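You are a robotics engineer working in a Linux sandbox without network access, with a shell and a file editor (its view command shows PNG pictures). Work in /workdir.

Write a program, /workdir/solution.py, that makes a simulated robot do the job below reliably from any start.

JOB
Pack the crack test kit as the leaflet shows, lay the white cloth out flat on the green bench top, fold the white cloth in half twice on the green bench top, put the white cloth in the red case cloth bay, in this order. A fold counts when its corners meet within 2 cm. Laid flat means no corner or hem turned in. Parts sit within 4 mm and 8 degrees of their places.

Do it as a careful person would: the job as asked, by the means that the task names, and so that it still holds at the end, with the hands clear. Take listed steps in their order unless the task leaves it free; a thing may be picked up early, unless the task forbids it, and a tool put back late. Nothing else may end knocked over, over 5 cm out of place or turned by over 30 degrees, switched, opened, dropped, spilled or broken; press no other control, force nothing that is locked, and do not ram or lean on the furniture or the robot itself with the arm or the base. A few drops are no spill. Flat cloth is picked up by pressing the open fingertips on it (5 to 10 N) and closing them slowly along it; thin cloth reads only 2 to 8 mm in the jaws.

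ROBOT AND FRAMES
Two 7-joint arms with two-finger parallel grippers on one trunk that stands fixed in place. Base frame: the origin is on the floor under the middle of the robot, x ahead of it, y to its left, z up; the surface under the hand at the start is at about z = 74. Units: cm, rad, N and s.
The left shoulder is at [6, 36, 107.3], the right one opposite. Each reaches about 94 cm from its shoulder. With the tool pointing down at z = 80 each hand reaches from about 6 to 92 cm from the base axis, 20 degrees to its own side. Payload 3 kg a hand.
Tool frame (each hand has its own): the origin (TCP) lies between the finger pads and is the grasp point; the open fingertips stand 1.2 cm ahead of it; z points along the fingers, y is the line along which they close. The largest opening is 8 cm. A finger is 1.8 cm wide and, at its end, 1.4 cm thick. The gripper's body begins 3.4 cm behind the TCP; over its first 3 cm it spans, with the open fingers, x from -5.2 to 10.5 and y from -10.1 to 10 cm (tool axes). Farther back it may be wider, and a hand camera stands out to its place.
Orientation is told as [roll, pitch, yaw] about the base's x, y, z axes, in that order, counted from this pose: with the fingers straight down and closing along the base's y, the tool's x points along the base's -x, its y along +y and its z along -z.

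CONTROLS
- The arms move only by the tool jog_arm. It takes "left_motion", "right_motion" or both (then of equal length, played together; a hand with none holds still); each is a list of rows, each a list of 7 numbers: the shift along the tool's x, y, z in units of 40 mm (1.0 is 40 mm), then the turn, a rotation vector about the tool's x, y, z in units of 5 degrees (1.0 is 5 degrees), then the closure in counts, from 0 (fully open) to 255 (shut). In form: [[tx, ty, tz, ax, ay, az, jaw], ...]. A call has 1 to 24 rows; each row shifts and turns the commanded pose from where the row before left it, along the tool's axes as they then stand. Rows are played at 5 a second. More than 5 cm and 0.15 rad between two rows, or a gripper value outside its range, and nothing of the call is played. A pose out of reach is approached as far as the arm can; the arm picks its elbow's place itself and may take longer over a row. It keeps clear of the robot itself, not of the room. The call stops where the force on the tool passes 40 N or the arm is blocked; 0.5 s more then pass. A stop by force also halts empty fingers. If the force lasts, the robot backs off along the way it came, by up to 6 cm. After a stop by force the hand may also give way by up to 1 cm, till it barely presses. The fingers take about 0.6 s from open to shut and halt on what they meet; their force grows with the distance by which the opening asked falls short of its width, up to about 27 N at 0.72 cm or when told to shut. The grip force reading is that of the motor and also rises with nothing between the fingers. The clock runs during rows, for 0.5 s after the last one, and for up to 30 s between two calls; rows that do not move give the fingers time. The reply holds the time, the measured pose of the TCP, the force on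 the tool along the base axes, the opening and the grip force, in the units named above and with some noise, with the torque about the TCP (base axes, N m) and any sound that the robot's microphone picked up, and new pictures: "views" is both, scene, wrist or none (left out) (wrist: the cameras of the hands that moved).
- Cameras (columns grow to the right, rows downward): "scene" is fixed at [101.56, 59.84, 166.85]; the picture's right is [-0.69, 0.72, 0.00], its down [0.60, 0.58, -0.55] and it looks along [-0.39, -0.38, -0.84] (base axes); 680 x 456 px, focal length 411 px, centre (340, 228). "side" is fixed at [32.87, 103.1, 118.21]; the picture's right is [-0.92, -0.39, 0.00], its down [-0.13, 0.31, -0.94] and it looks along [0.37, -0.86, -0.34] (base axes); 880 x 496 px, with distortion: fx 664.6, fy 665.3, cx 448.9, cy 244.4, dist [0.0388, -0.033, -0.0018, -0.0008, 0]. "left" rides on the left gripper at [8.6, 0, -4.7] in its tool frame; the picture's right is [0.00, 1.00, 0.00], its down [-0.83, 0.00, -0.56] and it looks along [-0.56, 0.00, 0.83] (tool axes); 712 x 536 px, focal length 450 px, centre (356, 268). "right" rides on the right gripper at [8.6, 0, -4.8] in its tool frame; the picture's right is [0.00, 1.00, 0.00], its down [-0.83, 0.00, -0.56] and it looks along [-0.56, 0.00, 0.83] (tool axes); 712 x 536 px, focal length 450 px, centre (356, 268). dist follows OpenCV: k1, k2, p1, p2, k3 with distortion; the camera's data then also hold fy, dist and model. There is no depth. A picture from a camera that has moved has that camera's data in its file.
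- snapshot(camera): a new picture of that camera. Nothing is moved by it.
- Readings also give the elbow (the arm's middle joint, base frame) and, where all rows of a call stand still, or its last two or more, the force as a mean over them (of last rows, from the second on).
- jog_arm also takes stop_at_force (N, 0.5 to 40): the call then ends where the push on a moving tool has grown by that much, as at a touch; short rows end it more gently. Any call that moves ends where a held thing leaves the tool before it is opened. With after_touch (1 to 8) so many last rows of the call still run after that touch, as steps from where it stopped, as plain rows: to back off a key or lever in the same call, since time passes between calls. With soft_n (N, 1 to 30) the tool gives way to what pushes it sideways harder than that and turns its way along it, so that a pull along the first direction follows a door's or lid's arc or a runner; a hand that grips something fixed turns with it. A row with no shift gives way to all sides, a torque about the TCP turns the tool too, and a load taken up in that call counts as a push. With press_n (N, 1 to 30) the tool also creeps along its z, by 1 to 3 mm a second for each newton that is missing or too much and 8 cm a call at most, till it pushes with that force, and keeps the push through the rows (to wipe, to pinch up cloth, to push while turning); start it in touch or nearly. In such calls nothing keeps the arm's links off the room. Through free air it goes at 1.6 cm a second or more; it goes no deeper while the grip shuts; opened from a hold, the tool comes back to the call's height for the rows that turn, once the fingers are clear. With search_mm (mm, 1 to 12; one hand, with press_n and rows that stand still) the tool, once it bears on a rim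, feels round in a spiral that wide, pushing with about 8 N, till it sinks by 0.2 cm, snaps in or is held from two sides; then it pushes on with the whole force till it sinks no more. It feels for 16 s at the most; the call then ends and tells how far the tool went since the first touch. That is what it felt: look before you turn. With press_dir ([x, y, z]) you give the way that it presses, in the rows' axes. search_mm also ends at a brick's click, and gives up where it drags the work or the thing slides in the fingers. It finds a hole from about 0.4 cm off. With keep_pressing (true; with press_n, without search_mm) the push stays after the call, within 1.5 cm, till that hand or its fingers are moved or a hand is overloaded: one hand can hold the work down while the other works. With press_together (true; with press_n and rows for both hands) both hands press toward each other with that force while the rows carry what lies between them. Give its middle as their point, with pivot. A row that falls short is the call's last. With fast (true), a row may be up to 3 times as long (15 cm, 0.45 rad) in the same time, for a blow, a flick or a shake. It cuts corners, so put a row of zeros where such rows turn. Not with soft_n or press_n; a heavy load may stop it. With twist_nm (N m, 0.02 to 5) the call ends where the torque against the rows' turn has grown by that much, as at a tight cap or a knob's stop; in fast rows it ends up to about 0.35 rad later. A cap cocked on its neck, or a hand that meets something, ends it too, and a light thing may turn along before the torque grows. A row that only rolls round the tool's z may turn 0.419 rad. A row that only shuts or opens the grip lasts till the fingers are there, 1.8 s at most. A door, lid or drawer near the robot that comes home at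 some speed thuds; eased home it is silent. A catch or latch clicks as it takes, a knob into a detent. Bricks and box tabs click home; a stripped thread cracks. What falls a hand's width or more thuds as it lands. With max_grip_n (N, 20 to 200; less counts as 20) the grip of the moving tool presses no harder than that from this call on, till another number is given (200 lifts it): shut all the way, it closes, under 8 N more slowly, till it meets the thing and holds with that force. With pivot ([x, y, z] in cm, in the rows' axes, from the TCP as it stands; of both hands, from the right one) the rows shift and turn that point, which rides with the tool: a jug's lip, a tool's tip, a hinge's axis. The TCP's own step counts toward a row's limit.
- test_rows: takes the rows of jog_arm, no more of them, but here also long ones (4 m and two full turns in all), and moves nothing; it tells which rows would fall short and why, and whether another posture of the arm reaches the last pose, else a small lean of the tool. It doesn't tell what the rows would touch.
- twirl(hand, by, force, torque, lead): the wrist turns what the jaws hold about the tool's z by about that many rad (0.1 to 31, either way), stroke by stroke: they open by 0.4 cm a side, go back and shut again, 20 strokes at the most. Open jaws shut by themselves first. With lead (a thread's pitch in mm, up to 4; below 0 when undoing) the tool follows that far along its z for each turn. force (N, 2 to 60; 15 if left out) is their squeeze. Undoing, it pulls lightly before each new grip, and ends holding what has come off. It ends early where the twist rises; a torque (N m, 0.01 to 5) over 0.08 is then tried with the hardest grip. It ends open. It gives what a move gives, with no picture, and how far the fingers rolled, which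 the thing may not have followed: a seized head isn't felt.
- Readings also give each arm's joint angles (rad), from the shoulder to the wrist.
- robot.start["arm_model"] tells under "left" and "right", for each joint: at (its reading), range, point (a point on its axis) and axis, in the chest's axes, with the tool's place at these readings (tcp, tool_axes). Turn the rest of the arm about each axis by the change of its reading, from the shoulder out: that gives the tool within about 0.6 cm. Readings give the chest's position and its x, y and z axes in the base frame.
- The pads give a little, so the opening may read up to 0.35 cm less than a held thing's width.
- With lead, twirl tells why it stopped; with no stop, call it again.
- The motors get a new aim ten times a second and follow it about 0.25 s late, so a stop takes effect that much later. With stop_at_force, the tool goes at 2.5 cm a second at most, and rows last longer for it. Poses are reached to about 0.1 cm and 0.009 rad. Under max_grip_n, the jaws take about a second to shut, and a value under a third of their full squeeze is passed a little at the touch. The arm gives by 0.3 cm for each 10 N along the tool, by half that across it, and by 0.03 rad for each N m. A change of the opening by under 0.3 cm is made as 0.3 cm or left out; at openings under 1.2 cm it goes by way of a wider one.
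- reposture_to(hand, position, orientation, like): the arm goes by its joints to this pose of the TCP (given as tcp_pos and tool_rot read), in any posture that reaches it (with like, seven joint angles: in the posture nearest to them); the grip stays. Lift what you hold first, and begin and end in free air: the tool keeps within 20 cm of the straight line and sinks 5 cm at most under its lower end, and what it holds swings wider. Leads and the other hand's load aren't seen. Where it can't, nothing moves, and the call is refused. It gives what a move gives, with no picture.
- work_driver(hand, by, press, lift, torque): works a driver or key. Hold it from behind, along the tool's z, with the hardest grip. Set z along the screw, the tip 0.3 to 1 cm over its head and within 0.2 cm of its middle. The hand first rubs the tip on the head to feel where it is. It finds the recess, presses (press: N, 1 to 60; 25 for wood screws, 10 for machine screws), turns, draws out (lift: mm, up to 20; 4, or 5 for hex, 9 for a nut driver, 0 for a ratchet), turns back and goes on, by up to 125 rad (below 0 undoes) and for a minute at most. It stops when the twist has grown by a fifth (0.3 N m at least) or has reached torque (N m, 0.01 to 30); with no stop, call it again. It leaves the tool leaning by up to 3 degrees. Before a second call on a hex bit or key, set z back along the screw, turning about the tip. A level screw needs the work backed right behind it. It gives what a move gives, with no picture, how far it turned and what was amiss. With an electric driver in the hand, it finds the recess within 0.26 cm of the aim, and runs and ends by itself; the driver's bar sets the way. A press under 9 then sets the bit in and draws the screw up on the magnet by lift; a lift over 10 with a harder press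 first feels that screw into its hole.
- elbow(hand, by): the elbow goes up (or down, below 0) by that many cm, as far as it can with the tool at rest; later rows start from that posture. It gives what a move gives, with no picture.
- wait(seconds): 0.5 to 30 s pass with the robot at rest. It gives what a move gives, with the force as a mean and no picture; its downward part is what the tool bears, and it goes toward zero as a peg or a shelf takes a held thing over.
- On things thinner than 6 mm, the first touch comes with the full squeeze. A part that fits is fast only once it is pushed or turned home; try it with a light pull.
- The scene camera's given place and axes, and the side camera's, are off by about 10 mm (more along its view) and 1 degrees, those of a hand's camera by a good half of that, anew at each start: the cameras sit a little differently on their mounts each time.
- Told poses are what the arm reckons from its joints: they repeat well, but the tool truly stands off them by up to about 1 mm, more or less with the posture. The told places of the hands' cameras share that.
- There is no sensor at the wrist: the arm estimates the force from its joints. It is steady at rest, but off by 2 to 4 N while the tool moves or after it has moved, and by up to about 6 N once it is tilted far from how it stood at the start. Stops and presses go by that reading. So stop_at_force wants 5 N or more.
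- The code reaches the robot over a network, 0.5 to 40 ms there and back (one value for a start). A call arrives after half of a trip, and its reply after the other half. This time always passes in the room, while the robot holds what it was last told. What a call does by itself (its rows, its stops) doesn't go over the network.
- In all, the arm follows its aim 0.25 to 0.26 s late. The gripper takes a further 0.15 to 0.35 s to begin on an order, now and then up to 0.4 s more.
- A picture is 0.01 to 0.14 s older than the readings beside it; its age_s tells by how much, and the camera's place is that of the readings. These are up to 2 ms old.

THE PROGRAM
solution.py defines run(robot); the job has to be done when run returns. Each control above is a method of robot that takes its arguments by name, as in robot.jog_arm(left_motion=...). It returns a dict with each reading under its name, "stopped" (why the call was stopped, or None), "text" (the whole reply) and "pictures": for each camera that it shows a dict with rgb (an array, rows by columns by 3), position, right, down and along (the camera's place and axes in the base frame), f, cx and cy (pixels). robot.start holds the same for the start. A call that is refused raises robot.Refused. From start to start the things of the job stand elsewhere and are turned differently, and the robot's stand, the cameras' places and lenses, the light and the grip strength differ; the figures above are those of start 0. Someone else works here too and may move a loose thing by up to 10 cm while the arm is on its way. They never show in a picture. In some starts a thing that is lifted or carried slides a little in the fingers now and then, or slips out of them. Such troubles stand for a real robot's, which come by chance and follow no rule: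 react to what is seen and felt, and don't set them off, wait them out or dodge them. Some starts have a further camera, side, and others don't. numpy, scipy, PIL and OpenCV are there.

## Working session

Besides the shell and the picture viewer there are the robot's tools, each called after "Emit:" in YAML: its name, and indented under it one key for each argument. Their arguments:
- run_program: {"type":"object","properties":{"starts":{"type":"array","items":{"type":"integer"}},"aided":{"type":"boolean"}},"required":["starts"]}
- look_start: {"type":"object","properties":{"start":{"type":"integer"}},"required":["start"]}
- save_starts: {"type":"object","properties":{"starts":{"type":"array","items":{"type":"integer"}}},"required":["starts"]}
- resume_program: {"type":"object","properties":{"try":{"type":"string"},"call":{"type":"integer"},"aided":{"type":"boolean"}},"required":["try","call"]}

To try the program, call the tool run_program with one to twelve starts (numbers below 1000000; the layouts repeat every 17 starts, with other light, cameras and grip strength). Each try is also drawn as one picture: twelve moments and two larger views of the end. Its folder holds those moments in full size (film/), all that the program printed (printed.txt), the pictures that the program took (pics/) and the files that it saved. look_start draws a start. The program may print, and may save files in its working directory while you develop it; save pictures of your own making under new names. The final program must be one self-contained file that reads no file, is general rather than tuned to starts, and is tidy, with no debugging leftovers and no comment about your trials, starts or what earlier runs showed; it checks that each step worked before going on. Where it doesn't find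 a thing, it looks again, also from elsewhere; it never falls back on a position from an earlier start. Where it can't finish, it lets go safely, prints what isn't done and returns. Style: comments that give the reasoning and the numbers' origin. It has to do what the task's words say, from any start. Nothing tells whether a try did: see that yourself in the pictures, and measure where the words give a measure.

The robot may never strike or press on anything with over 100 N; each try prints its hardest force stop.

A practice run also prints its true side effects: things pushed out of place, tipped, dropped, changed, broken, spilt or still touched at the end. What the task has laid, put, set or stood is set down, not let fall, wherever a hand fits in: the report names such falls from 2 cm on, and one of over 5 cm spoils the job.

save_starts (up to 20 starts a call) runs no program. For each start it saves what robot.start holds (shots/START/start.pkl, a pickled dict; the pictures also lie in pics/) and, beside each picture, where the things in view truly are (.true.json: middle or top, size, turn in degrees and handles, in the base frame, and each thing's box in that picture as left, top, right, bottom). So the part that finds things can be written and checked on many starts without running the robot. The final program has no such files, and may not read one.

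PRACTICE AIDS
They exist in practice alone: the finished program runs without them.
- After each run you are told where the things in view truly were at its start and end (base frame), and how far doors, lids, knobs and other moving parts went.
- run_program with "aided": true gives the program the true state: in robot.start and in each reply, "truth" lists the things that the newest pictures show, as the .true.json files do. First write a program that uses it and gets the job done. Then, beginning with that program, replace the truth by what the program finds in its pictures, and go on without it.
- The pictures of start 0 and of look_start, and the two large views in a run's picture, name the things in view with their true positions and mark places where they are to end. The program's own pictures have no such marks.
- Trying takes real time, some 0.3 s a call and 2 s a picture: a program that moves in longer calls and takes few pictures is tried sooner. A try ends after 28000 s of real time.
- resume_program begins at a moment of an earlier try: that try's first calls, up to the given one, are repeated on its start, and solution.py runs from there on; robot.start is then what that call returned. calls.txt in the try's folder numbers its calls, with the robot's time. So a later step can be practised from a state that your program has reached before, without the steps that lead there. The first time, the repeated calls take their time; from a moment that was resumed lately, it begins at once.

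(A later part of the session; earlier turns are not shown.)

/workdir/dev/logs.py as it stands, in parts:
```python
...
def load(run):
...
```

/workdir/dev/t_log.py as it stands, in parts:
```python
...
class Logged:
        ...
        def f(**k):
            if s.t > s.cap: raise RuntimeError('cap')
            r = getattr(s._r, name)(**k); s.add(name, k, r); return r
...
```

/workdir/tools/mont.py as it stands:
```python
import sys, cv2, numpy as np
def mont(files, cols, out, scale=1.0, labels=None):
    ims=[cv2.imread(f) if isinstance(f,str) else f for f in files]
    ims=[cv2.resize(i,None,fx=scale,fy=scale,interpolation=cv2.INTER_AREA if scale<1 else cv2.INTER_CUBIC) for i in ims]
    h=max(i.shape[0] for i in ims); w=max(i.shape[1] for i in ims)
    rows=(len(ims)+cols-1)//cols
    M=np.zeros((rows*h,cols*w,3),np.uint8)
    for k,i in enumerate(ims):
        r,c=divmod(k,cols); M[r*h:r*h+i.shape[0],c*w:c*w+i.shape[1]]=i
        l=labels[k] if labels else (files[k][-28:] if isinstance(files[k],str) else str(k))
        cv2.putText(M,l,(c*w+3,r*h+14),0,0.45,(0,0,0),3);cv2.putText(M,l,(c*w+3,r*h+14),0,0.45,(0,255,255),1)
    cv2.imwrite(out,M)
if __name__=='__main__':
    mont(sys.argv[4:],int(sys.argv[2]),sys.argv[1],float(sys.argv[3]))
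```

View /workdir/runs/047_start35/film.png

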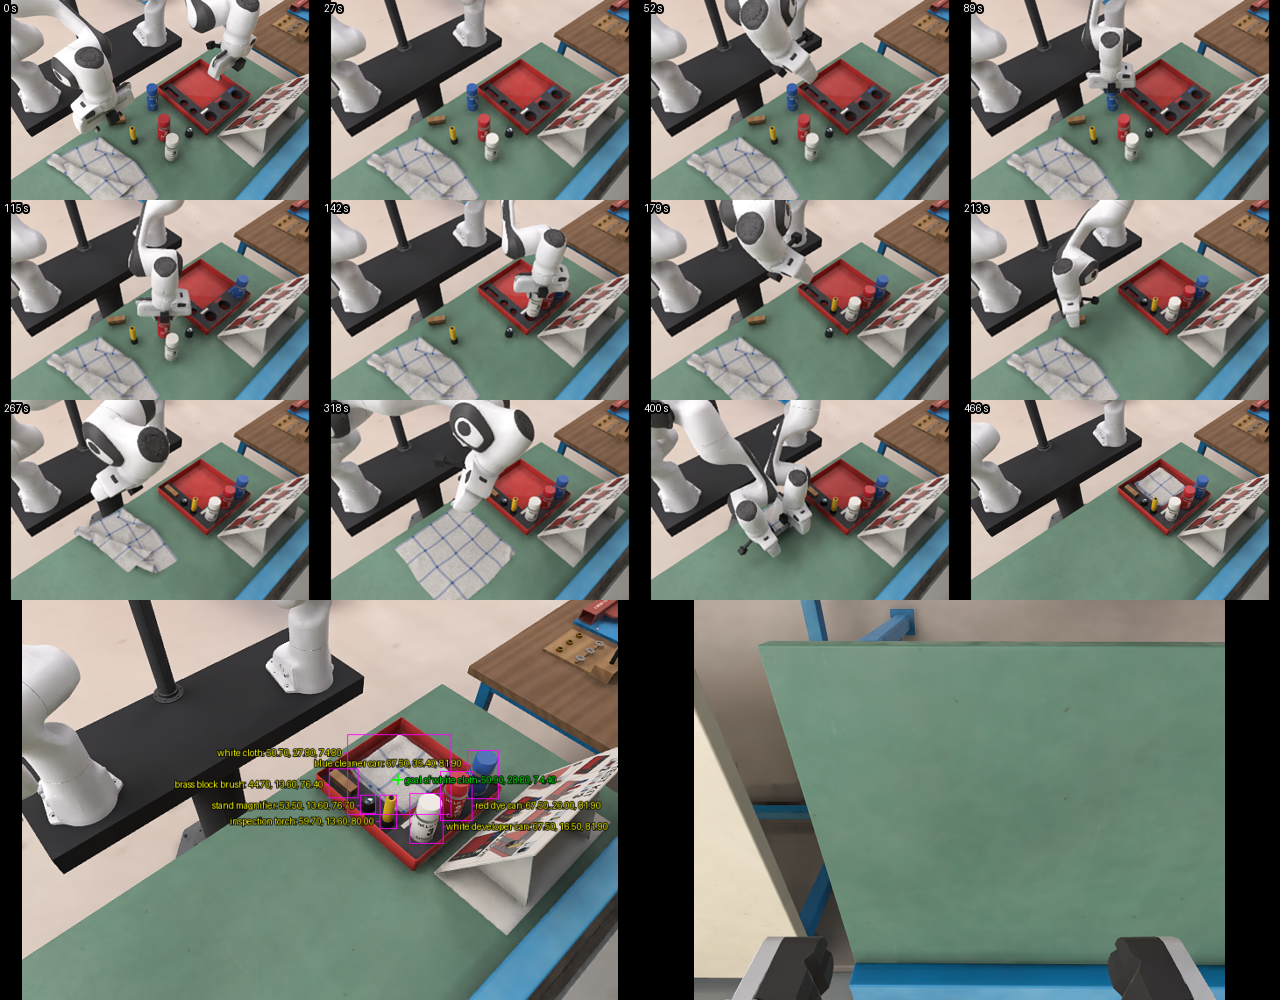

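```bash
cd /workdir && for r in 024 025 029 030 032; do echo $r; ls runs/${r}_start2/pics | grep png | tr '\n' ' '; echo; done; cat runs/029_start2/printed.txt | head -40; python3 -c "import mujoco" 2>&1; which gcc g++ cc clang; python3 -c "import numba" 2>&1
```

```text
024
138_right.png 139_right.png 146_left.png 147_right.png 149_side.png 151_side.png 154_left.png 155_right.png 158_left.png 159_right.png 163_right.png 
025
138_right.png 139_right.png 144_right.png 146_right.png 149_right.png 151_right.png 152_left.png 155_right.png 159_right.png 161_right.png 164_right.png 166_right.png 167_left.png 170_right.png 174_right.png 176_right.png 178_right.png 181_right.png 182_left.png 185_right.png 189_right.png 191_right.png 193_right.png 195_right.png 196_left.png 200_right.png 204_right.png 206_right.png 208_right.png 210_right.png 211_left.png 214_right.png 219_right.png 221_right.png 223_right.png 225_right.png 226_left.png 229_right.png 
029
166_right.png 167_right.png 175_left.png 176_right.png 181_right.png 189_left.png 190_right.png 195_right.png 202_left.png 203_right.png 208_right.png 215_left.png 216_right.png 221_right.png 228_left.png 229_right.png 234_right.png 
030
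166_right.png 167_right.png 175_left.png 176_right.png 178_side.png 180_side.png 182_left.png 183_right.png 187_left.png 188_right.png 191_right.png 
032
153_side.png 157_side.png 159_left.png 160_right.png 166_right.png 174_left.png 175_right.png 179_side.png 182_side.png 184_left.png 185_right.png 191_right.png 
  cloth  right [[38.5, -1.2, 74.1], [58.1, -32.9, 74.2], [59.5, -33.4, 74.1], [38.7, -1.8, 74.1]] 0.52 75.6
trial 0 6 25
  pressed [(np.float64(75.35), 19.93), (np.float64(75.46), 20.33)]
nip 260.1 [62.07, -8.86, 75.81] [0.0, 0.0, -2.571] [-1.5, -1.2, 1.2] 0.42 20.0 
nip 260.1 [50.45, -16.01, 76.11] [0.007, -0.002, 0.567] [-0.6, -0.7, 0.1] 1.23 17.3 
  cloth up left [[39.7, -2.4, 74.1], [57.8, -30.4, 74.2], [59.2, -30.7, 74.1], [39.9, -3.1, 74.1]] 0.46 77.2
  cloth back right [[38.6, -1.1, 74.1], [59.3, -32.1, 74.3], [60.6, -32.5, 74.1], [38.7, -1.8, 74.1]] 0.51 75.6
trial 8 8 25
  pressed [(np.float64(75.36), 19.23), (np.float64(75.48), 20.62)]
nip 285.7 [66.21, -15.44, 75.76] [0.003, 0.004, -2.569] [-1.4, -1.0, 0.9] 0.34 20.1 
nip 285.7 [55.0, -22.81, 76.08] [0.004, 0.002, 0.567] [1.5, 0.3, 0.6] 0.51 19.9 
  cloth up left [[40.7, -4.1, 74.1], [57.1, -29.0, 74.2], [58.5, -29.5, 74.1], [40.9, -4.9, 74.1]] 0.41 77.8
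  cloth back right [[38.7, -4.0, 74.1], [59.3, -32.1, 74.2], [60.6, -32.4, 74.1], [38.9, -4.7, 74.1]] 0.49 76.1
trial -8 4.2 25
  pressed [(np.float64(75.38), 20.4), (np.float64(75.44), 20.15)]
nip 305.3 [57.79, -2.09, 75.98] [0.002, 0.0, -2.573] [-0.3, -0.8, 1.8] 0.21 3.6 
nip 305.3 [46.2, -9.4, 76.17] [0.004, 0.0, 0.574] [-0.8, 0.1, 0.0] 0.3 7.0 
  cloth up left [[39.3, -5.2, 74.4], [59.4, -31.9, 74.3], [60.7, -32.2, 74.1], [39.0, -4.5, 74.1]] 0.47 76.8
  cloth back right [[38.1, -4.5, 74.1], [59.4, -31.9, 74.3], [60.7, -32.2, 74.1], [38.9, -5.6, 74.1]] 0.49 75.9
trial 4 8 12
  pressed [(np.float64(75.37), 9.0), (np.float64(75.49), 9.84)]
nip 325.6 [64.13, -12.16, 76.51] [0.004, -0.003, -2.575] [-1.9, -2.3, 1.9] 0.36 19.2 
nip 325.6 [52.78, -19.43, 76.6] [0.005, 0.002, 0.571] [1.0, 0.4, 1.4] 0.72 3.7 
  cloth up left [[39.5, -8.0, 74.1], [59.5, -28.3, 74.3], [60.5, -28.9, 74.1], [40.3, -8.5, 74.1]] 0.38 78.4
  cloth back right [[38.3, -6.3, 74.1], [61.2, -31.7, 74.4], [62.4, -32.1, 74.1], [39.1, -6.8, 74.1]] 0.48 76.2
trial -4 6 18
  pressed [(np.float64(75.38), 14.48), (np.float64(75.46), 14.32)]
nip 346.3 [59.85, -5.47, 76.31] [-0.002, 0.0, -2.576] [-0.5, -0.6, 1.7] 0.38 19.8 
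nip 346.3 [48.41, -12.71, 76.4] [0.003, -0.002, 0.567] [-1.9, -0.9, 0.4] 0.34 20.2 
  cloth up left [[39.1, -8.9, 74.3], [60.3, -30.4, 74.3], [61.6, -30.8, 74.1], [39.7, -8.4, 74.1]] 0.42 78.2
  cloth back right [[37.7, -6.7, 74.1], [60.3, -30.5, 74.4], [61.7, -30.9, 74.1], [38.6, -6.4, 74.1]] 0.46 77.0
Traceback (most recent call last):
  File "<string>", line 1, in <module>
    import numba
ModuleNotFoundError: No module named 'numba'which: no gcc in (/usr/local/sbin:/usr/local/bin:/usr/sbin:/usr/bin:/sbin:/bin)
which: no g++ in (/usr/local/sbin:/usr/local/bin:/usr/sbin:/usr/bin:/sbin:/bin)
which: no cc in (/usr/local/sbin:/usr/local/bin:/usr/sbin:/usr/bin:/sbin:/bin)
which: no clang in (/usr/local/sbin:/usr/local/bin:/usr/sbin:/usr/bin:/sbin:/bin)
```

```bash
cd /workdir && p=runs/025_start2/pics; python3 tools/mont.py view/a.png 3 0.8 $p/144_right.png $p/146_right.png $p/149_right.png $p/151_right.png $p/152_left.png $p/155_right.png; p=runs/032_start2/pics;  python3 tools/mont.py view/b.png 3 0.8 $p/159_left.png $p/160_right.png $p/166_right.png $p/174_left.png $p/175_right.png $p/191_right.png
```

```text
(no output)
```

View /workdir/view/a.png

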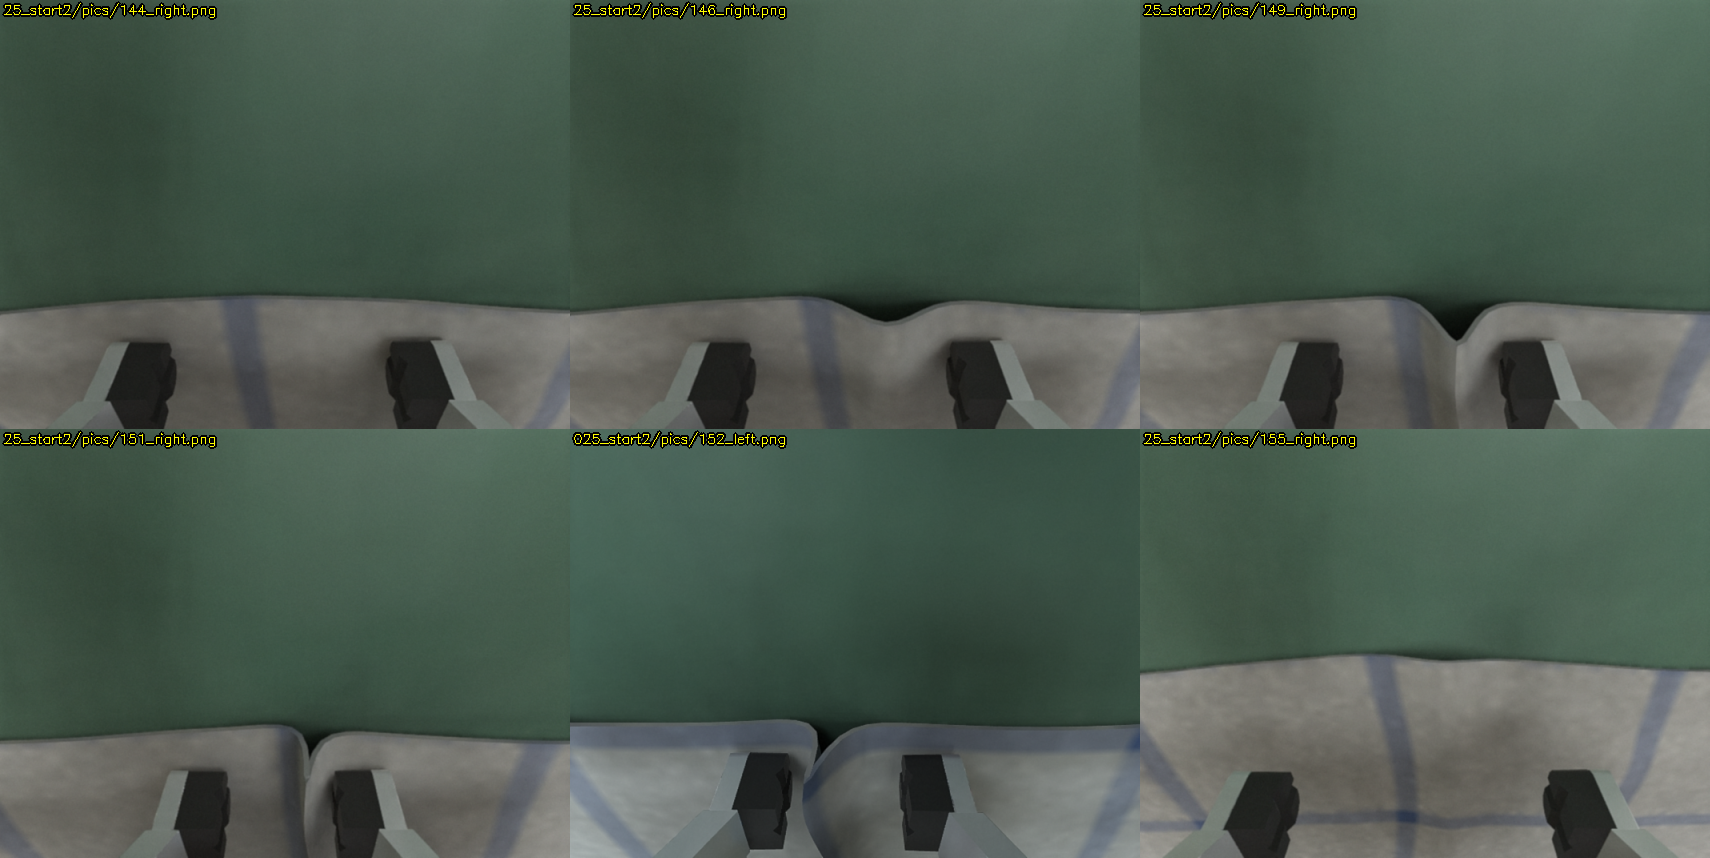

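View /workdir/view/b.png

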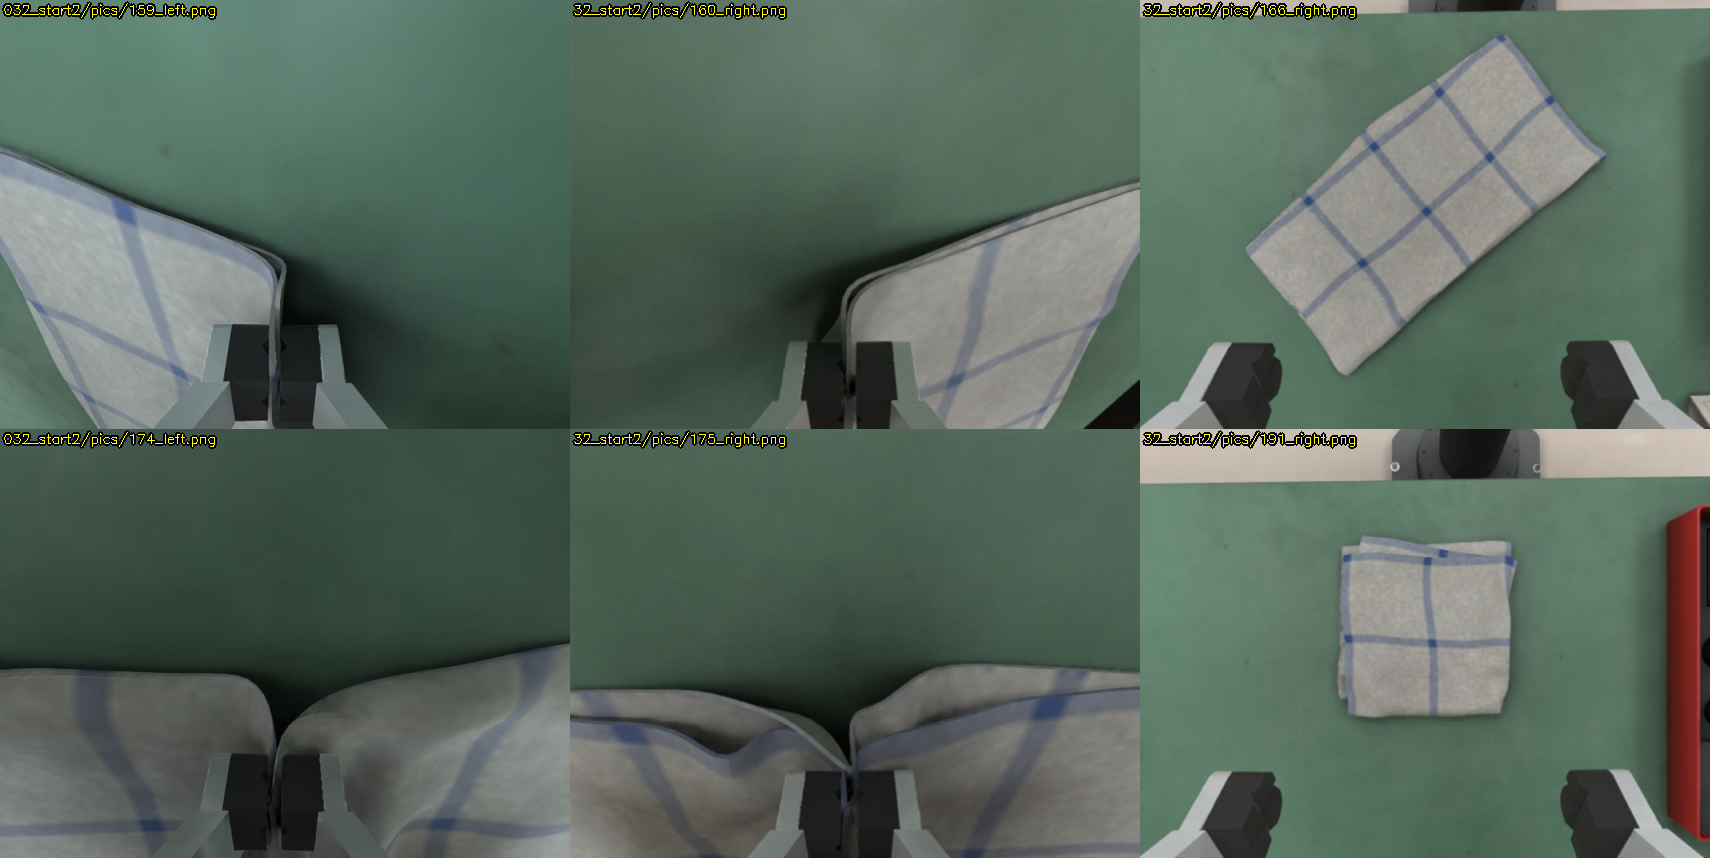

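```bash
cd /workdir && cat > /tmp/p1.py <<'E'
import sys,pickle,glob,re,numpy as np
np.set_printoptions(precision=2,suppress=True,linewidth=200)
def cl(e):
    for t in e.get('truth') or []:
        if t['name']=='white cloth': return np.array(t['own_corners'])
for d,call in [(34,206),(35,180),(37,170),(38,287),(39,201),(42,171),(44,295),(45,196),(48,177)]:
    L=pickle.load(open(f'/workdir/runs/047_start{d}/log.pkl','rb'))
    e=L[call][2]; c=cl(e)[:,:2]
    print(d,'sides',[round(float(np.linalg.norm(c[i]-c[(i+1)%4])),1) for i in range(4)])
    for h in ('left','right'):
        p=np.array(e[h+'_tcp_pos'][:2]); o=np.argsort(np.linalg.norm(c-p,axis=1))[:2]; o=sorted(o,key=lambda i:c[i,0])
        u=c[o[1]]-c[o[0]]; u/=np.linalg.norm(u); v=np.array([-u[1],u[0]]); v*=np.sign(v@(c.mean(0)-p))
        s=f"   {h[0]} {'ABCD'[o[0]]}{'ABCD'[o[1]]} along {(p-c[o[0]])@u:.2f}/{(c[o[1]]-p)@u:.2f} in {(p-c[o[0]])@v:.2f}"
        for j in range(call+1,call+6):
            k=L[j][1]; f=L[j][2]; cc=cl(f)[:,:2]
            s+=f" | w{f[h+'_width']} g{f[h+'_grip_force']:.0f} {(cc[o[0]]-c[o[0]])@u:+.1f},{(cc[o[0]]-c[o[0]])@v:+.1f} {(cc[o[1]]-c[o[1]])@u:+.1f},{(cc[o[1]]-c[o[1]])@v:+.1f}"+('S' if f.get('stopped') else '')
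            if 'press_n' not in k: break
        print(s)
E
python3 /tmp/p1.py
```

```text
34 sides [37.3, 36.2, 36.2, 37.0]
   l AD along 18.55/18.50 in 1.63 | w0.5 g5 +3.4,-0.4 -2.9,-0.3 | w0.53 g4 +3.2,-0.3 -2.8,-0.2 | w0.45 g6 +3.3,-0.4 -2.8,-0.1 | w0.25 g31 +3.7,-0.7 -3.1,-0.3
   r BC along 18.44/17.79 in 1.51 | w0.3 g31 +2.8,-0.2 -3.3,-0.7 | w0.3 g31 +2.8,-0.2 -3.2,-0.9 | w0.3 g31 +2.8,-0.2 -3.2,-0.9 | w0.3 g31 +2.8,+0.3 -3.4,-0.8
35 sides [37.2, 36.6, 36.6, 36.6]
   l AD along 18.47/18.14 in 1.68 | w0.28 g36 +3.9,-0.9 -2.7,-0.3 | w0.28 g37 +4.1,-0.9 -2.9,-0.2
   r BC along 18.50/18.12 in 1.47 | w0.3 g36 +2.8,+0.3 -2.8,-0.6 | w0.28 g36 +2.9,+0.6 -3.3,-0.7
37 sides [37.3, 36.3, 36.5, 36.7]
   l AD along 18.61/18.09 in 1.74 | w0.26 g42 +3.9,-1.0 -2.7,-0.2 | w0.26 g41 +4.0,-1.0 -2.7,-0.2 | w0.26 g42 +4.0,-1.0 -2.7,-0.2 | w0.26 g42 +4.2,-1.1 -3.0,-0.1
   r BC along 18.35/17.96 in 1.25 | w0.36 g5 +2.6,+0.4 -2.2,-0.6 | w0.33 g6 +2.6,+0.4 -2.1,-0.5 | w0.26 g39 +2.6,+0.5 -2.3,-0.6 | w0.26 g39 +2.8,+0.7 -2.8,-0.5
38 sides [37.5, 36.1, 37.7, 36.9]
   l AD along 19.36/17.53 in 2.66 | w0.78 g2 +2.2,+0.1 -2.3,+0.1 | w0.62 g3 +2.2,+0.1 -2.3,+0.2 | w0.74 g3 +2.2,+0.1 -2.2,+0.3 | w0.25 g19 +1.5,+0.7 -2.2,+0.5
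   r BC along 18.11/18.01 in 1.43 | w0.88 g21 +2.4,-0.4 -2.0,-0.5 | w0.86 g21 +2.4,-0.4 -2.0,-0.5 | w0.86 g21 +2.4,-0.4 -2.0,-0.5 | w0.29 g10 +2.9,-0.5 -3.3,-0.8
39 sides [37.0, 37.2, 37.4, 35.8]
   l AD along 19.37/16.45 in 2.23 | w0.73 g7 +1.9,+0.2 -2.5,-0.3 | w0.73 g4 +1.9,+0.2 -2.3,+0.2 | w0.73 g4 +2.0,+0.2 -2.3,+0.3 | w0.26 g27 +2.7,+0.1 -2.6,+0.4
   r BC along 18.79/18.42 in 1.60 | w0.44 g3 +3.4,-1.1 -2.7,-0.1 | w0.26 g29 +3.5,-1.2 -4.5,-0.6 | w0.26 g29 +3.5,-1.2 -4.3,-0.7 | w0.26 g28 +3.3,-1.1 -4.0,-0.7
42 sides [37.1, 36.8, 37.0, 36.9]
   l AD along 18.94/17.96 in 1.66 | w1.32 g0 +2.1,+0.2 -1.9,-0.2S | w0.4 g7 +2.2,+0.3 -2.0,+0.1 | w0.24 g42 +2.1,+0.4 -2.1,+0.2 | w0.24 g43 +2.0,+0.8 -2.5,+0.0
   r BC along 18.66/18.15 in 1.43 | w1.36 g3 +2.7,-0.4 -2.1,-0.4S | w0.28 g20 +3.4,-0.7 -2.8,-0.6 | w0.28 g21 +3.4,-0.7 -2.9,-0.7 | w0.28 g21 +3.6,-1.1 -3.0,-0.5
44 sides [37.0, 36.6, 36.2, 37.0]
   l AD along 19.94/17.06 in 1.39 | w0.67 g6 +2.5,-0.1 -2.0,+0.4 | w0.63 g5 +2.4,+0.0 -2.0,+0.5 | w0.23 g44 +2.3,+0.1 -2.2,+0.4 | w0.23 g44 +1.9,+0.0 -2.5,+0.5
   r BC along 18.73/17.88 in 0.86 | w0.23 g40 +2.6,-0.9 -4.0,-0.9 | w0.23 g39 +2.6,-0.9 -4.0,-0.9 | w0.23 g40 +2.6,-0.9 -4.0,-0.9 | w0.23 g40 +2.0,-0.5 -3.8,-0.7
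45 sides [37.3, 36.5, 36.6, 36.9]
   l AD along 18.52/18.42 in 1.94 | w0.3 g19 +3.8,-0.7 -2.9,-0.6 | w0.3 g19 +3.9,-0.6 -3.1,-0.7
   r BC along 18.53/17.96 in 1.52 | w0.26 g23 +2.7,+0.1 -2.4,-0.5 | w0.26 g23 +2.8,+0.2 -3.0,-0.4
48 sides [37.2, 36.7, 36.9, 36.2]
   l AD along 18.60/17.61 in 1.73 | w0.25 g36 +3.1,-0.5 -2.6,+0.3 | w0.25 g35 +3.0,-0.3 -2.6,+0.7
   r BC along 18.54/18.17 in 1.77 | w0.34 g11 +2.9,+0.1 -3.3,-1.0 | w0.31 g11 +3.0,+0.0 -4.6,-1.2
```

```bash
cd /workdir && ls runs/047_start35/pics | grep png | tail -14 | tr '\n' ' '; echo; ls runs/047_start34/pics | grep png | tail -14 | tr '\n' ' '; p=runs/047_start35/pics; python3 tools/mont.py view/a.png 3 0.9 $(ls $p/*.png | tail -11 | sed -n '1p;4p;7p;9p;10p;11p'); python3 - <<'E'
import pickle
for d,a,b in ((45,208,217),(42,184,194),(48,194,201)):
    L=pickle.load(open(f'/workdir/runs/047_start{d}/log.pkl','rb'))
    for i in range(a,b):
        t=L[i][2].get('text','')
        t=[l for l in t.split('\n') if 'short' in l or 'reach' in l or 'stop' in l]
        if t: print(d,i,L[i][0],' '.join(t)[:420])
E
```

```text
184_right.png 200_right.png 203_right.png 207_left.png 208_right.png 224_right.png 230_left.png 231_right.png 248_right.png 252_left.png 259_left.png 261_left.png 273_left.png 275_left.png 
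216_right.png 231_right.png 233_right.png 238_left.png 239_right.png 257_right.png 261_left.png 262_right.png 280_right.png 283_left.png 290_left.png 292_left.png 304_left.png 306_left.png 45 208 test_rows left hand would fall short: row 1, 2 (row 1: the arm would meet the other arm; short by 3.6 cm and 0.105 rad; another posture of the arm reaches the last pose)
45 209 test_rows every row is in reach
45 216 jog_arm stops so far: 1 stopped in row 2 (right hand): the arm was blocked (forearm on the other arm); the commanded pose is now the measured one
42 185 test_rows left hand would fall short: row 1 (row 1: the arm would meet the other arm; short by 3.1 cm and 0.105 rad; another posture of the arm reaches the last pose)
42 186 test_rows every row is in reach
48 196 jog_arm stops so far: 1, the hardest at 40 N stopped in row 4 (right hand): the force on the tool passed its limit at 40 N (the readings are from after the stop); the commanded pose is now the measured one
48 197 jog_arm stops so far: 2, the hardest at 40 N stopped in row 2 (right hand): the force on the tool passed its limit at 40 N (the readings are from after the stop); the commanded pose is now the measured one
48 198 jog_arm stops so far: 3, the hardest at 40 N stopped in row 2 (right hand): the force on the tool passed its limit at 40 N (the readings are from after the stop); the commanded pose is now the measured one
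48 199 jog_arm stops so far: 4, the hardest at 40 N stopped in row 3 (right hand): the force on the tool passed its limit at 40 N (the readings are from after the stop); the commanded pose is now the measured one
48 200 jog_arm stops so far: 5, the hardest at 40 N stopped in row 2 (right hand): the force on the tool passed its limit at 40 N (the readings are from after the stop); the commanded pose is now the measured one
```

View /workdir/view/a.png

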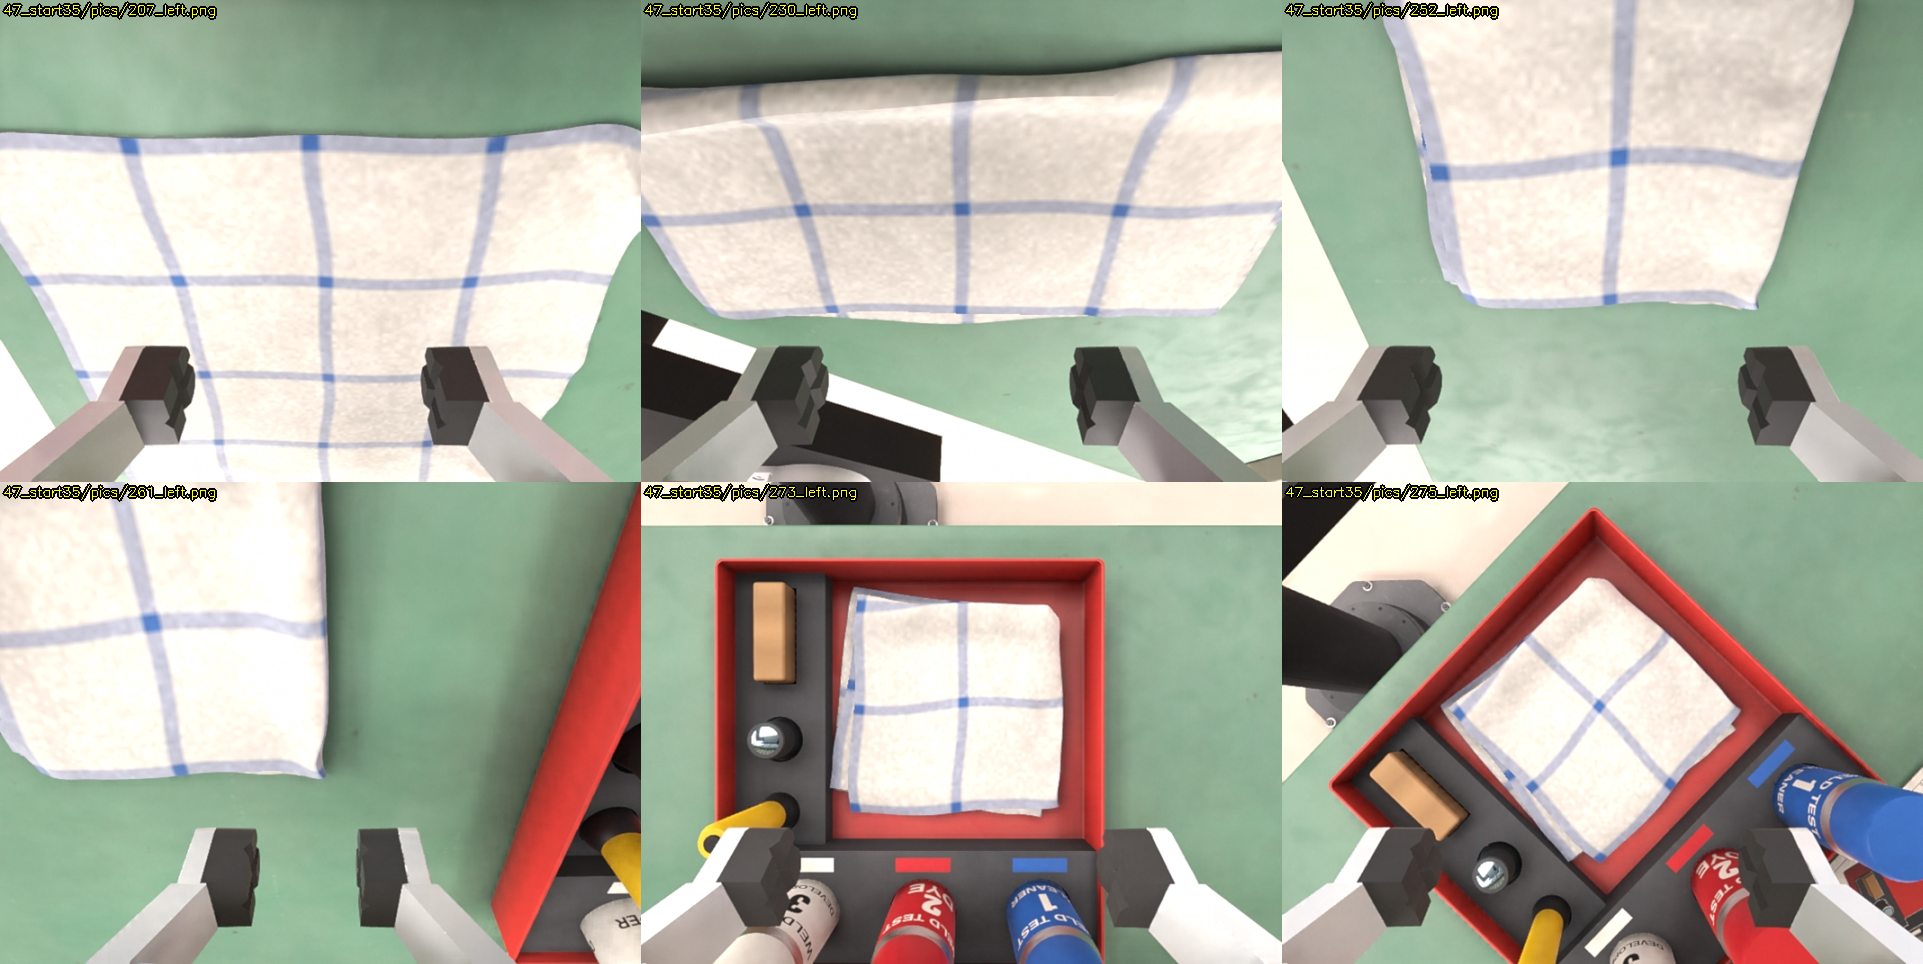

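```bash
cd /workdir && cat > /tmp/p2.py <<'E'
import sys,pickle,glob,re,numpy as np
np.set_printoptions(precision=1,suppress=True,linewidth=200)
def cl(e):
    for t in e.get('truth') or []:
        if t['name']=='white cloth': return np.array(t['own_corners'])
for d,a,b in [(34,227,275),(35,200,240),(37,193,206)]:
    L=pickle.load(open(f'/workdir/runs/047_start{d}/log.pkl','rb')); last=None
    for i in range(a,min(b,len(L))):
        n,k,e=L[i]; c=cl(e)
        if c is None or 'left_tcp_pos' not in e: continue
        if last is not None and np.abs(c-last).max()<0.15: continue
        last=c; m=c.mean(0)
        print(d,i,k.get('press_n',''),e['left_tcp_pos'],e['left_width'],e['right_width'],'mean',m,' '.join(x+str(v) for x,v in zip('ABCD',c-m)))
E
python3 /tmp/p2.py
```

```text
34 227 20 [65.56, -9.1, 75.39] 6.47 6.5 mean [ 54.1 -18.4  74.2] A[-11.6  15.3  -0.1] B[ 11.3 -14.1   0.2] C[ 12.2 -14.8  -0.1] D[-12.   13.7  -0.1]
34 228 20 [65.61, -9.24, 75.42] 0.55 0.38 mean [ 54.1 -17.9  74.2] A[-9.6 13.4 -0.1] B[  9.4 -12.4   0.2] C[ 10.3 -13.2  -0.1] D[-10.1  12.2  -0.1]
34 229 20 [65.61, -9.26, 75.42] 0.4 0.38 mean [ 54.2 -17.8  74.2] A[-9.6 13.4  0. ] B[  9.5 -12.5   0.2] C[ 10.4 -13.3  -0.1] D[-10.2  12.3  -0.1]
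34 230  [65.36, -9.02, 76.76] 0.4 0.38 mean [ 54.2 -17.4  74.2] A[-9.5 13.5  0.2] B[  9.3 -12.5   0.2] C[ 10.2 -13.2  -0.2] D[-10.1  12.4  -0.2]
34 231  [40.89, 2.14, 94.99] 0.38 0.38 mean [ 37.4 -10.4  77.2] A[-1.2 -0.1  0.3] B[1.4 0.4 0.7] C[ 0.8 -0.2 -0.7] D[-1.1 -0.1 -0.3]
34 232  [37.45, 3.75, 95.11] 0.38 0.38 mean [34.9 -9.3 77.4] A[-0.9 -0.2  0.5] B[1.4 0.4 0.6] C[ 0.5  0.  -0.8] D[-0.8 -0.3 -0.4]
34 233  [56.45, 3.83, 77.01] 0.38 0.35 mean [ 40.8 -10.1  74.2] A[-0.2  0.   0.3] B[ 1.2  0.4 -0.1] C[-0.2 -0.3 -0.1] D[-0.8 -0.2 -0.1]
34 234  [61.86, 3.84, 76.93] 0.38 0.35 mean [ 46.1 -10.   74.2] A[-0.2  0.   0.3] B[ 1.2  0.4 -0.1] C[-0.2 -0.2 -0.1] D[-0.8 -0.2 -0.1]
34 247 6 [51.98, -3.11, 75.65] 7.95 8.0 mean [ 60.6 -11.9  74.2] A[ 0.  -0.2  0.4] B[-0.5  1.2 -0.1] C[ 0.3 -0.2 -0.1] D[ 0.2 -0.7 -0.1]
34 256 9 [53.14, 5.58, 75.52] 0.2 8.0 mean [ 60.7 -11.3  74.2] A[ 0.  -0.2  0.4] B[-0.5  1.1 -0.1] C[ 0.3 -0.2 -0.1] D[ 0.2 -0.8 -0.1]
34 258  [52.96, 29.06, 83.75] 0.2 8.0 mean [61.4 14.6 74.4] A[0.5 0.4 0.8] B[-0.8  1.1 -0.3] C[ 0.1 -0.4 -0.3] D[ 0.1 -1.1 -0.3]
34 259  [56.38, 46.72, 77.3] 0.2 8.0 mean [63.3 28.7 74.9] A[0.9 1.1 0.6] B[-1.   0.5 -0.4] C[ 0.1 -0.7 -0.1] D[ 0. -1. -0.]
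35 200 20 [60.82, -18.79, 75.48] 6.5 6.5 mean [ 49.1 -27.9  74.2] A[-11.5  14.7   0. ] B[ 11.4 -14.6   0.2] C[ 11.8 -14.7  -0.1] D[-11.5  14.5  -0.1]
35 201 20 [60.91, -19.07, 75.54] 0.42 0.72 mean [ 49.3 -28.1  74.2] A[-9.8 12.3  0.1] B[  9.6 -12.5   0.1] C[  9.9 -12.7  -0.1] D[-9.7 12.8 -0.1]
35 202 20 [60.97, -19.18, 75.52] 0.42 0.72 mean [ 49.3 -28.2  74.2] A[-9.8 12.2  0.2] B[  9.5 -12.4   0.1] C[  9.9 -12.6  -0.1] D[-9.7 12.9 -0.1]
35 203  [60.86, -19.11, 76.95] 0.42 0.4 mean [ 48.7 -28.1  74.2] A[-9.1 11.8  0.1] B[  8.4 -11.8   0.2] C[  9.6 -12.5  -0.1] D[-9.  12.5 -0.1]
35 204  [36.06, -7.7, 95.16] 0.4 0.4 mean [ 33.9 -21.6  77.4] A[-1.  -0.7  0.8] B[ 0.9 -0.8  0.8] C[ 0.9  0.4 -1. ] D[-0.6  1.2 -0.7]
35 205  [32.52, -6.2, 95.16] 0.4 0.4 mean [ 30.6 -20.4  77.5] A[-0.8 -1.   1. ] B[ 0.9 -0.7  0.7] C[ 0.5  0.5 -1. ] D[-0.7  1.1 -0.7]
35 206  [51.46, -6.24, 77.1] 0.4 0.4 mean [ 36.4 -20.8  74.1] A[ 0.3 -0.9  0.1] B[ 0.9 -0.3 -0. ] C[-0.5  0.4 -0. ] D[-0.8  0.7 -0. ]
35 207  [56.92, -6.29, 76.9] 0.4 0.4 mean [ 41.8 -20.8  74.1] A[ 0.3 -0.9  0.1] B[ 0.9 -0.3 -0. ] C[-0.5  0.4 -0. ] D[-0.8  0.7 -0. ]
35 220 6 [47.06, -13.0, 75.58] 7.98 8.0 mean [ 55.5 -22.4  74.1] A[0.9 0.3 0.1] B[ 0.3  0.9 -0. ] C[-0.4 -0.5 -0. ] D[-0.7 -0.8 -0. ]
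35 229 9 [48.38, -4.36, 75.49] 0.2 8.0 mean [ 55.6 -21.7  74.1] A[1.  0.5 0.1] B[ 0.2  0.8 -0. ] C[-0.4 -0.5 -0. ] D[-0.8 -0.8 -0. ]
35 231  [48.26, 19.0, 83.81] 0.2 8.0 mean [56.4  4.3 74.2] A[1.1 0.8 0.4] B[ 0.1  0.9 -0.1] C[-0.5 -0.7 -0.1] D[-0.8 -1.  -0.1]
35 232  [51.88, 36.56, 77.36] 0.2 8.0 mean [58.6 18.4 74.9] A[ 1.4  0.9 -0.2] B[ 0.   0.5 -0.4] C[-0.6 -0.7 -0.1] D[-0.8 -0.8  0.6]
37 193 20 [55.73, -23.5, 75.59] 6.4 6.47 mean [ 44.  -32.7  74.1] A[-12.1  14.8  -0. ] B[ 11.5 -14.4   0.2] C[ 12.2 -14.6  -0. ] D[-11.7  14.1  -0. ]
37 194 20 [55.79, -23.69, 75.59] 5.02 4.98 mean [ 44.  -32.8  74.1] A[-11.6  14.4  -0. ] B[ 11.  -14.    0.2] C[ 11.8 -14.2  -0. ] D[-11.2  13.8  -0. ]
37 195 20 [55.87, -23.89, 75.57] 3.43 3.46 mean [ 44.  -32.8  74.1] A[-11.1  14.   -0. ] B[ 10.4 -13.5   0.2] C[ 11.2 -13.8  -0. ] D[-10.7  13.4  -0. ]
37 196 20 [56.01, -24.2, 75.58] 1.98 1.88 mean [ 44.  -33.   74.1] A[-10.5  13.5  -0. ] B[  9.8 -13.    0.1] C[ 10.6 -13.3  -0. ] D[-10.1  12.9  -0. ]
37 197 20 [56.17, -24.52, 75.59] 0.3 1.06 mean [ 44.5 -32.8  74.1] A[-10.4  13.2  -0. ] B[  9.8 -12.8   0.1] C[ 10.6 -13.1  -0. ] D[-10.1  12.7  -0. ]
37 198  [56.16, -24.55, 77.92] 0.3 0.36 mean [ 43.6 -32.5  74.2] A[-9.3 12.6  0. ] B[  8.2 -11.9   0.1] C[ 10.3 -12.9  -0.1] D[-9.1 12.3 -0.1]
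37 199  [29.08, -12.15, 94.89] 0.3 0.33 mean [ 25.8 -26.6  77.2] A[-1.4 -1.5  0.8] B[1.1 0.4 0.8] C[ 1.   1.6 -0.9] D[-0.8 -0.4 -0.8]
37 200  [27.36, -11.52, 94.93] 0.3 0.33 mean [ 23.9 -26.5  77.6] A[-1.3 -1.5  0.8] B[1.2 0.4 0.8] C[ 0.8  1.7 -0.8] D[-0.6 -0.4 -0.7]
37 201  [46.48, -11.31, 77.04] 0.3 0.33 mean [ 30.6 -24.8  74.1] A[-0.2 -2.3  0. ] B[1.6 0.4 0. ] C[0.1 2.6 0. ] D[-1.3 -0.8  0. ]
37 202  [51.73, -11.43, 77.03] 0.3 0.33 mean [ 36.2 -25.1  74.1] A[-0.2 -2.2  0. ] B[1.5 0.5 0. ] C[0.  2.6 0. ] D[-1.3 -0.8  0. ]
37 204  [56.99, -10.89, 79.34] 2.57 2.64 mean [ 36.9 -23.8  74.1] A[-0.3 -2.2  0. ] B[1.5 0.3 0. ] C[0.  2.5 0. ] D[-1.3 -0.7  0. ]
```

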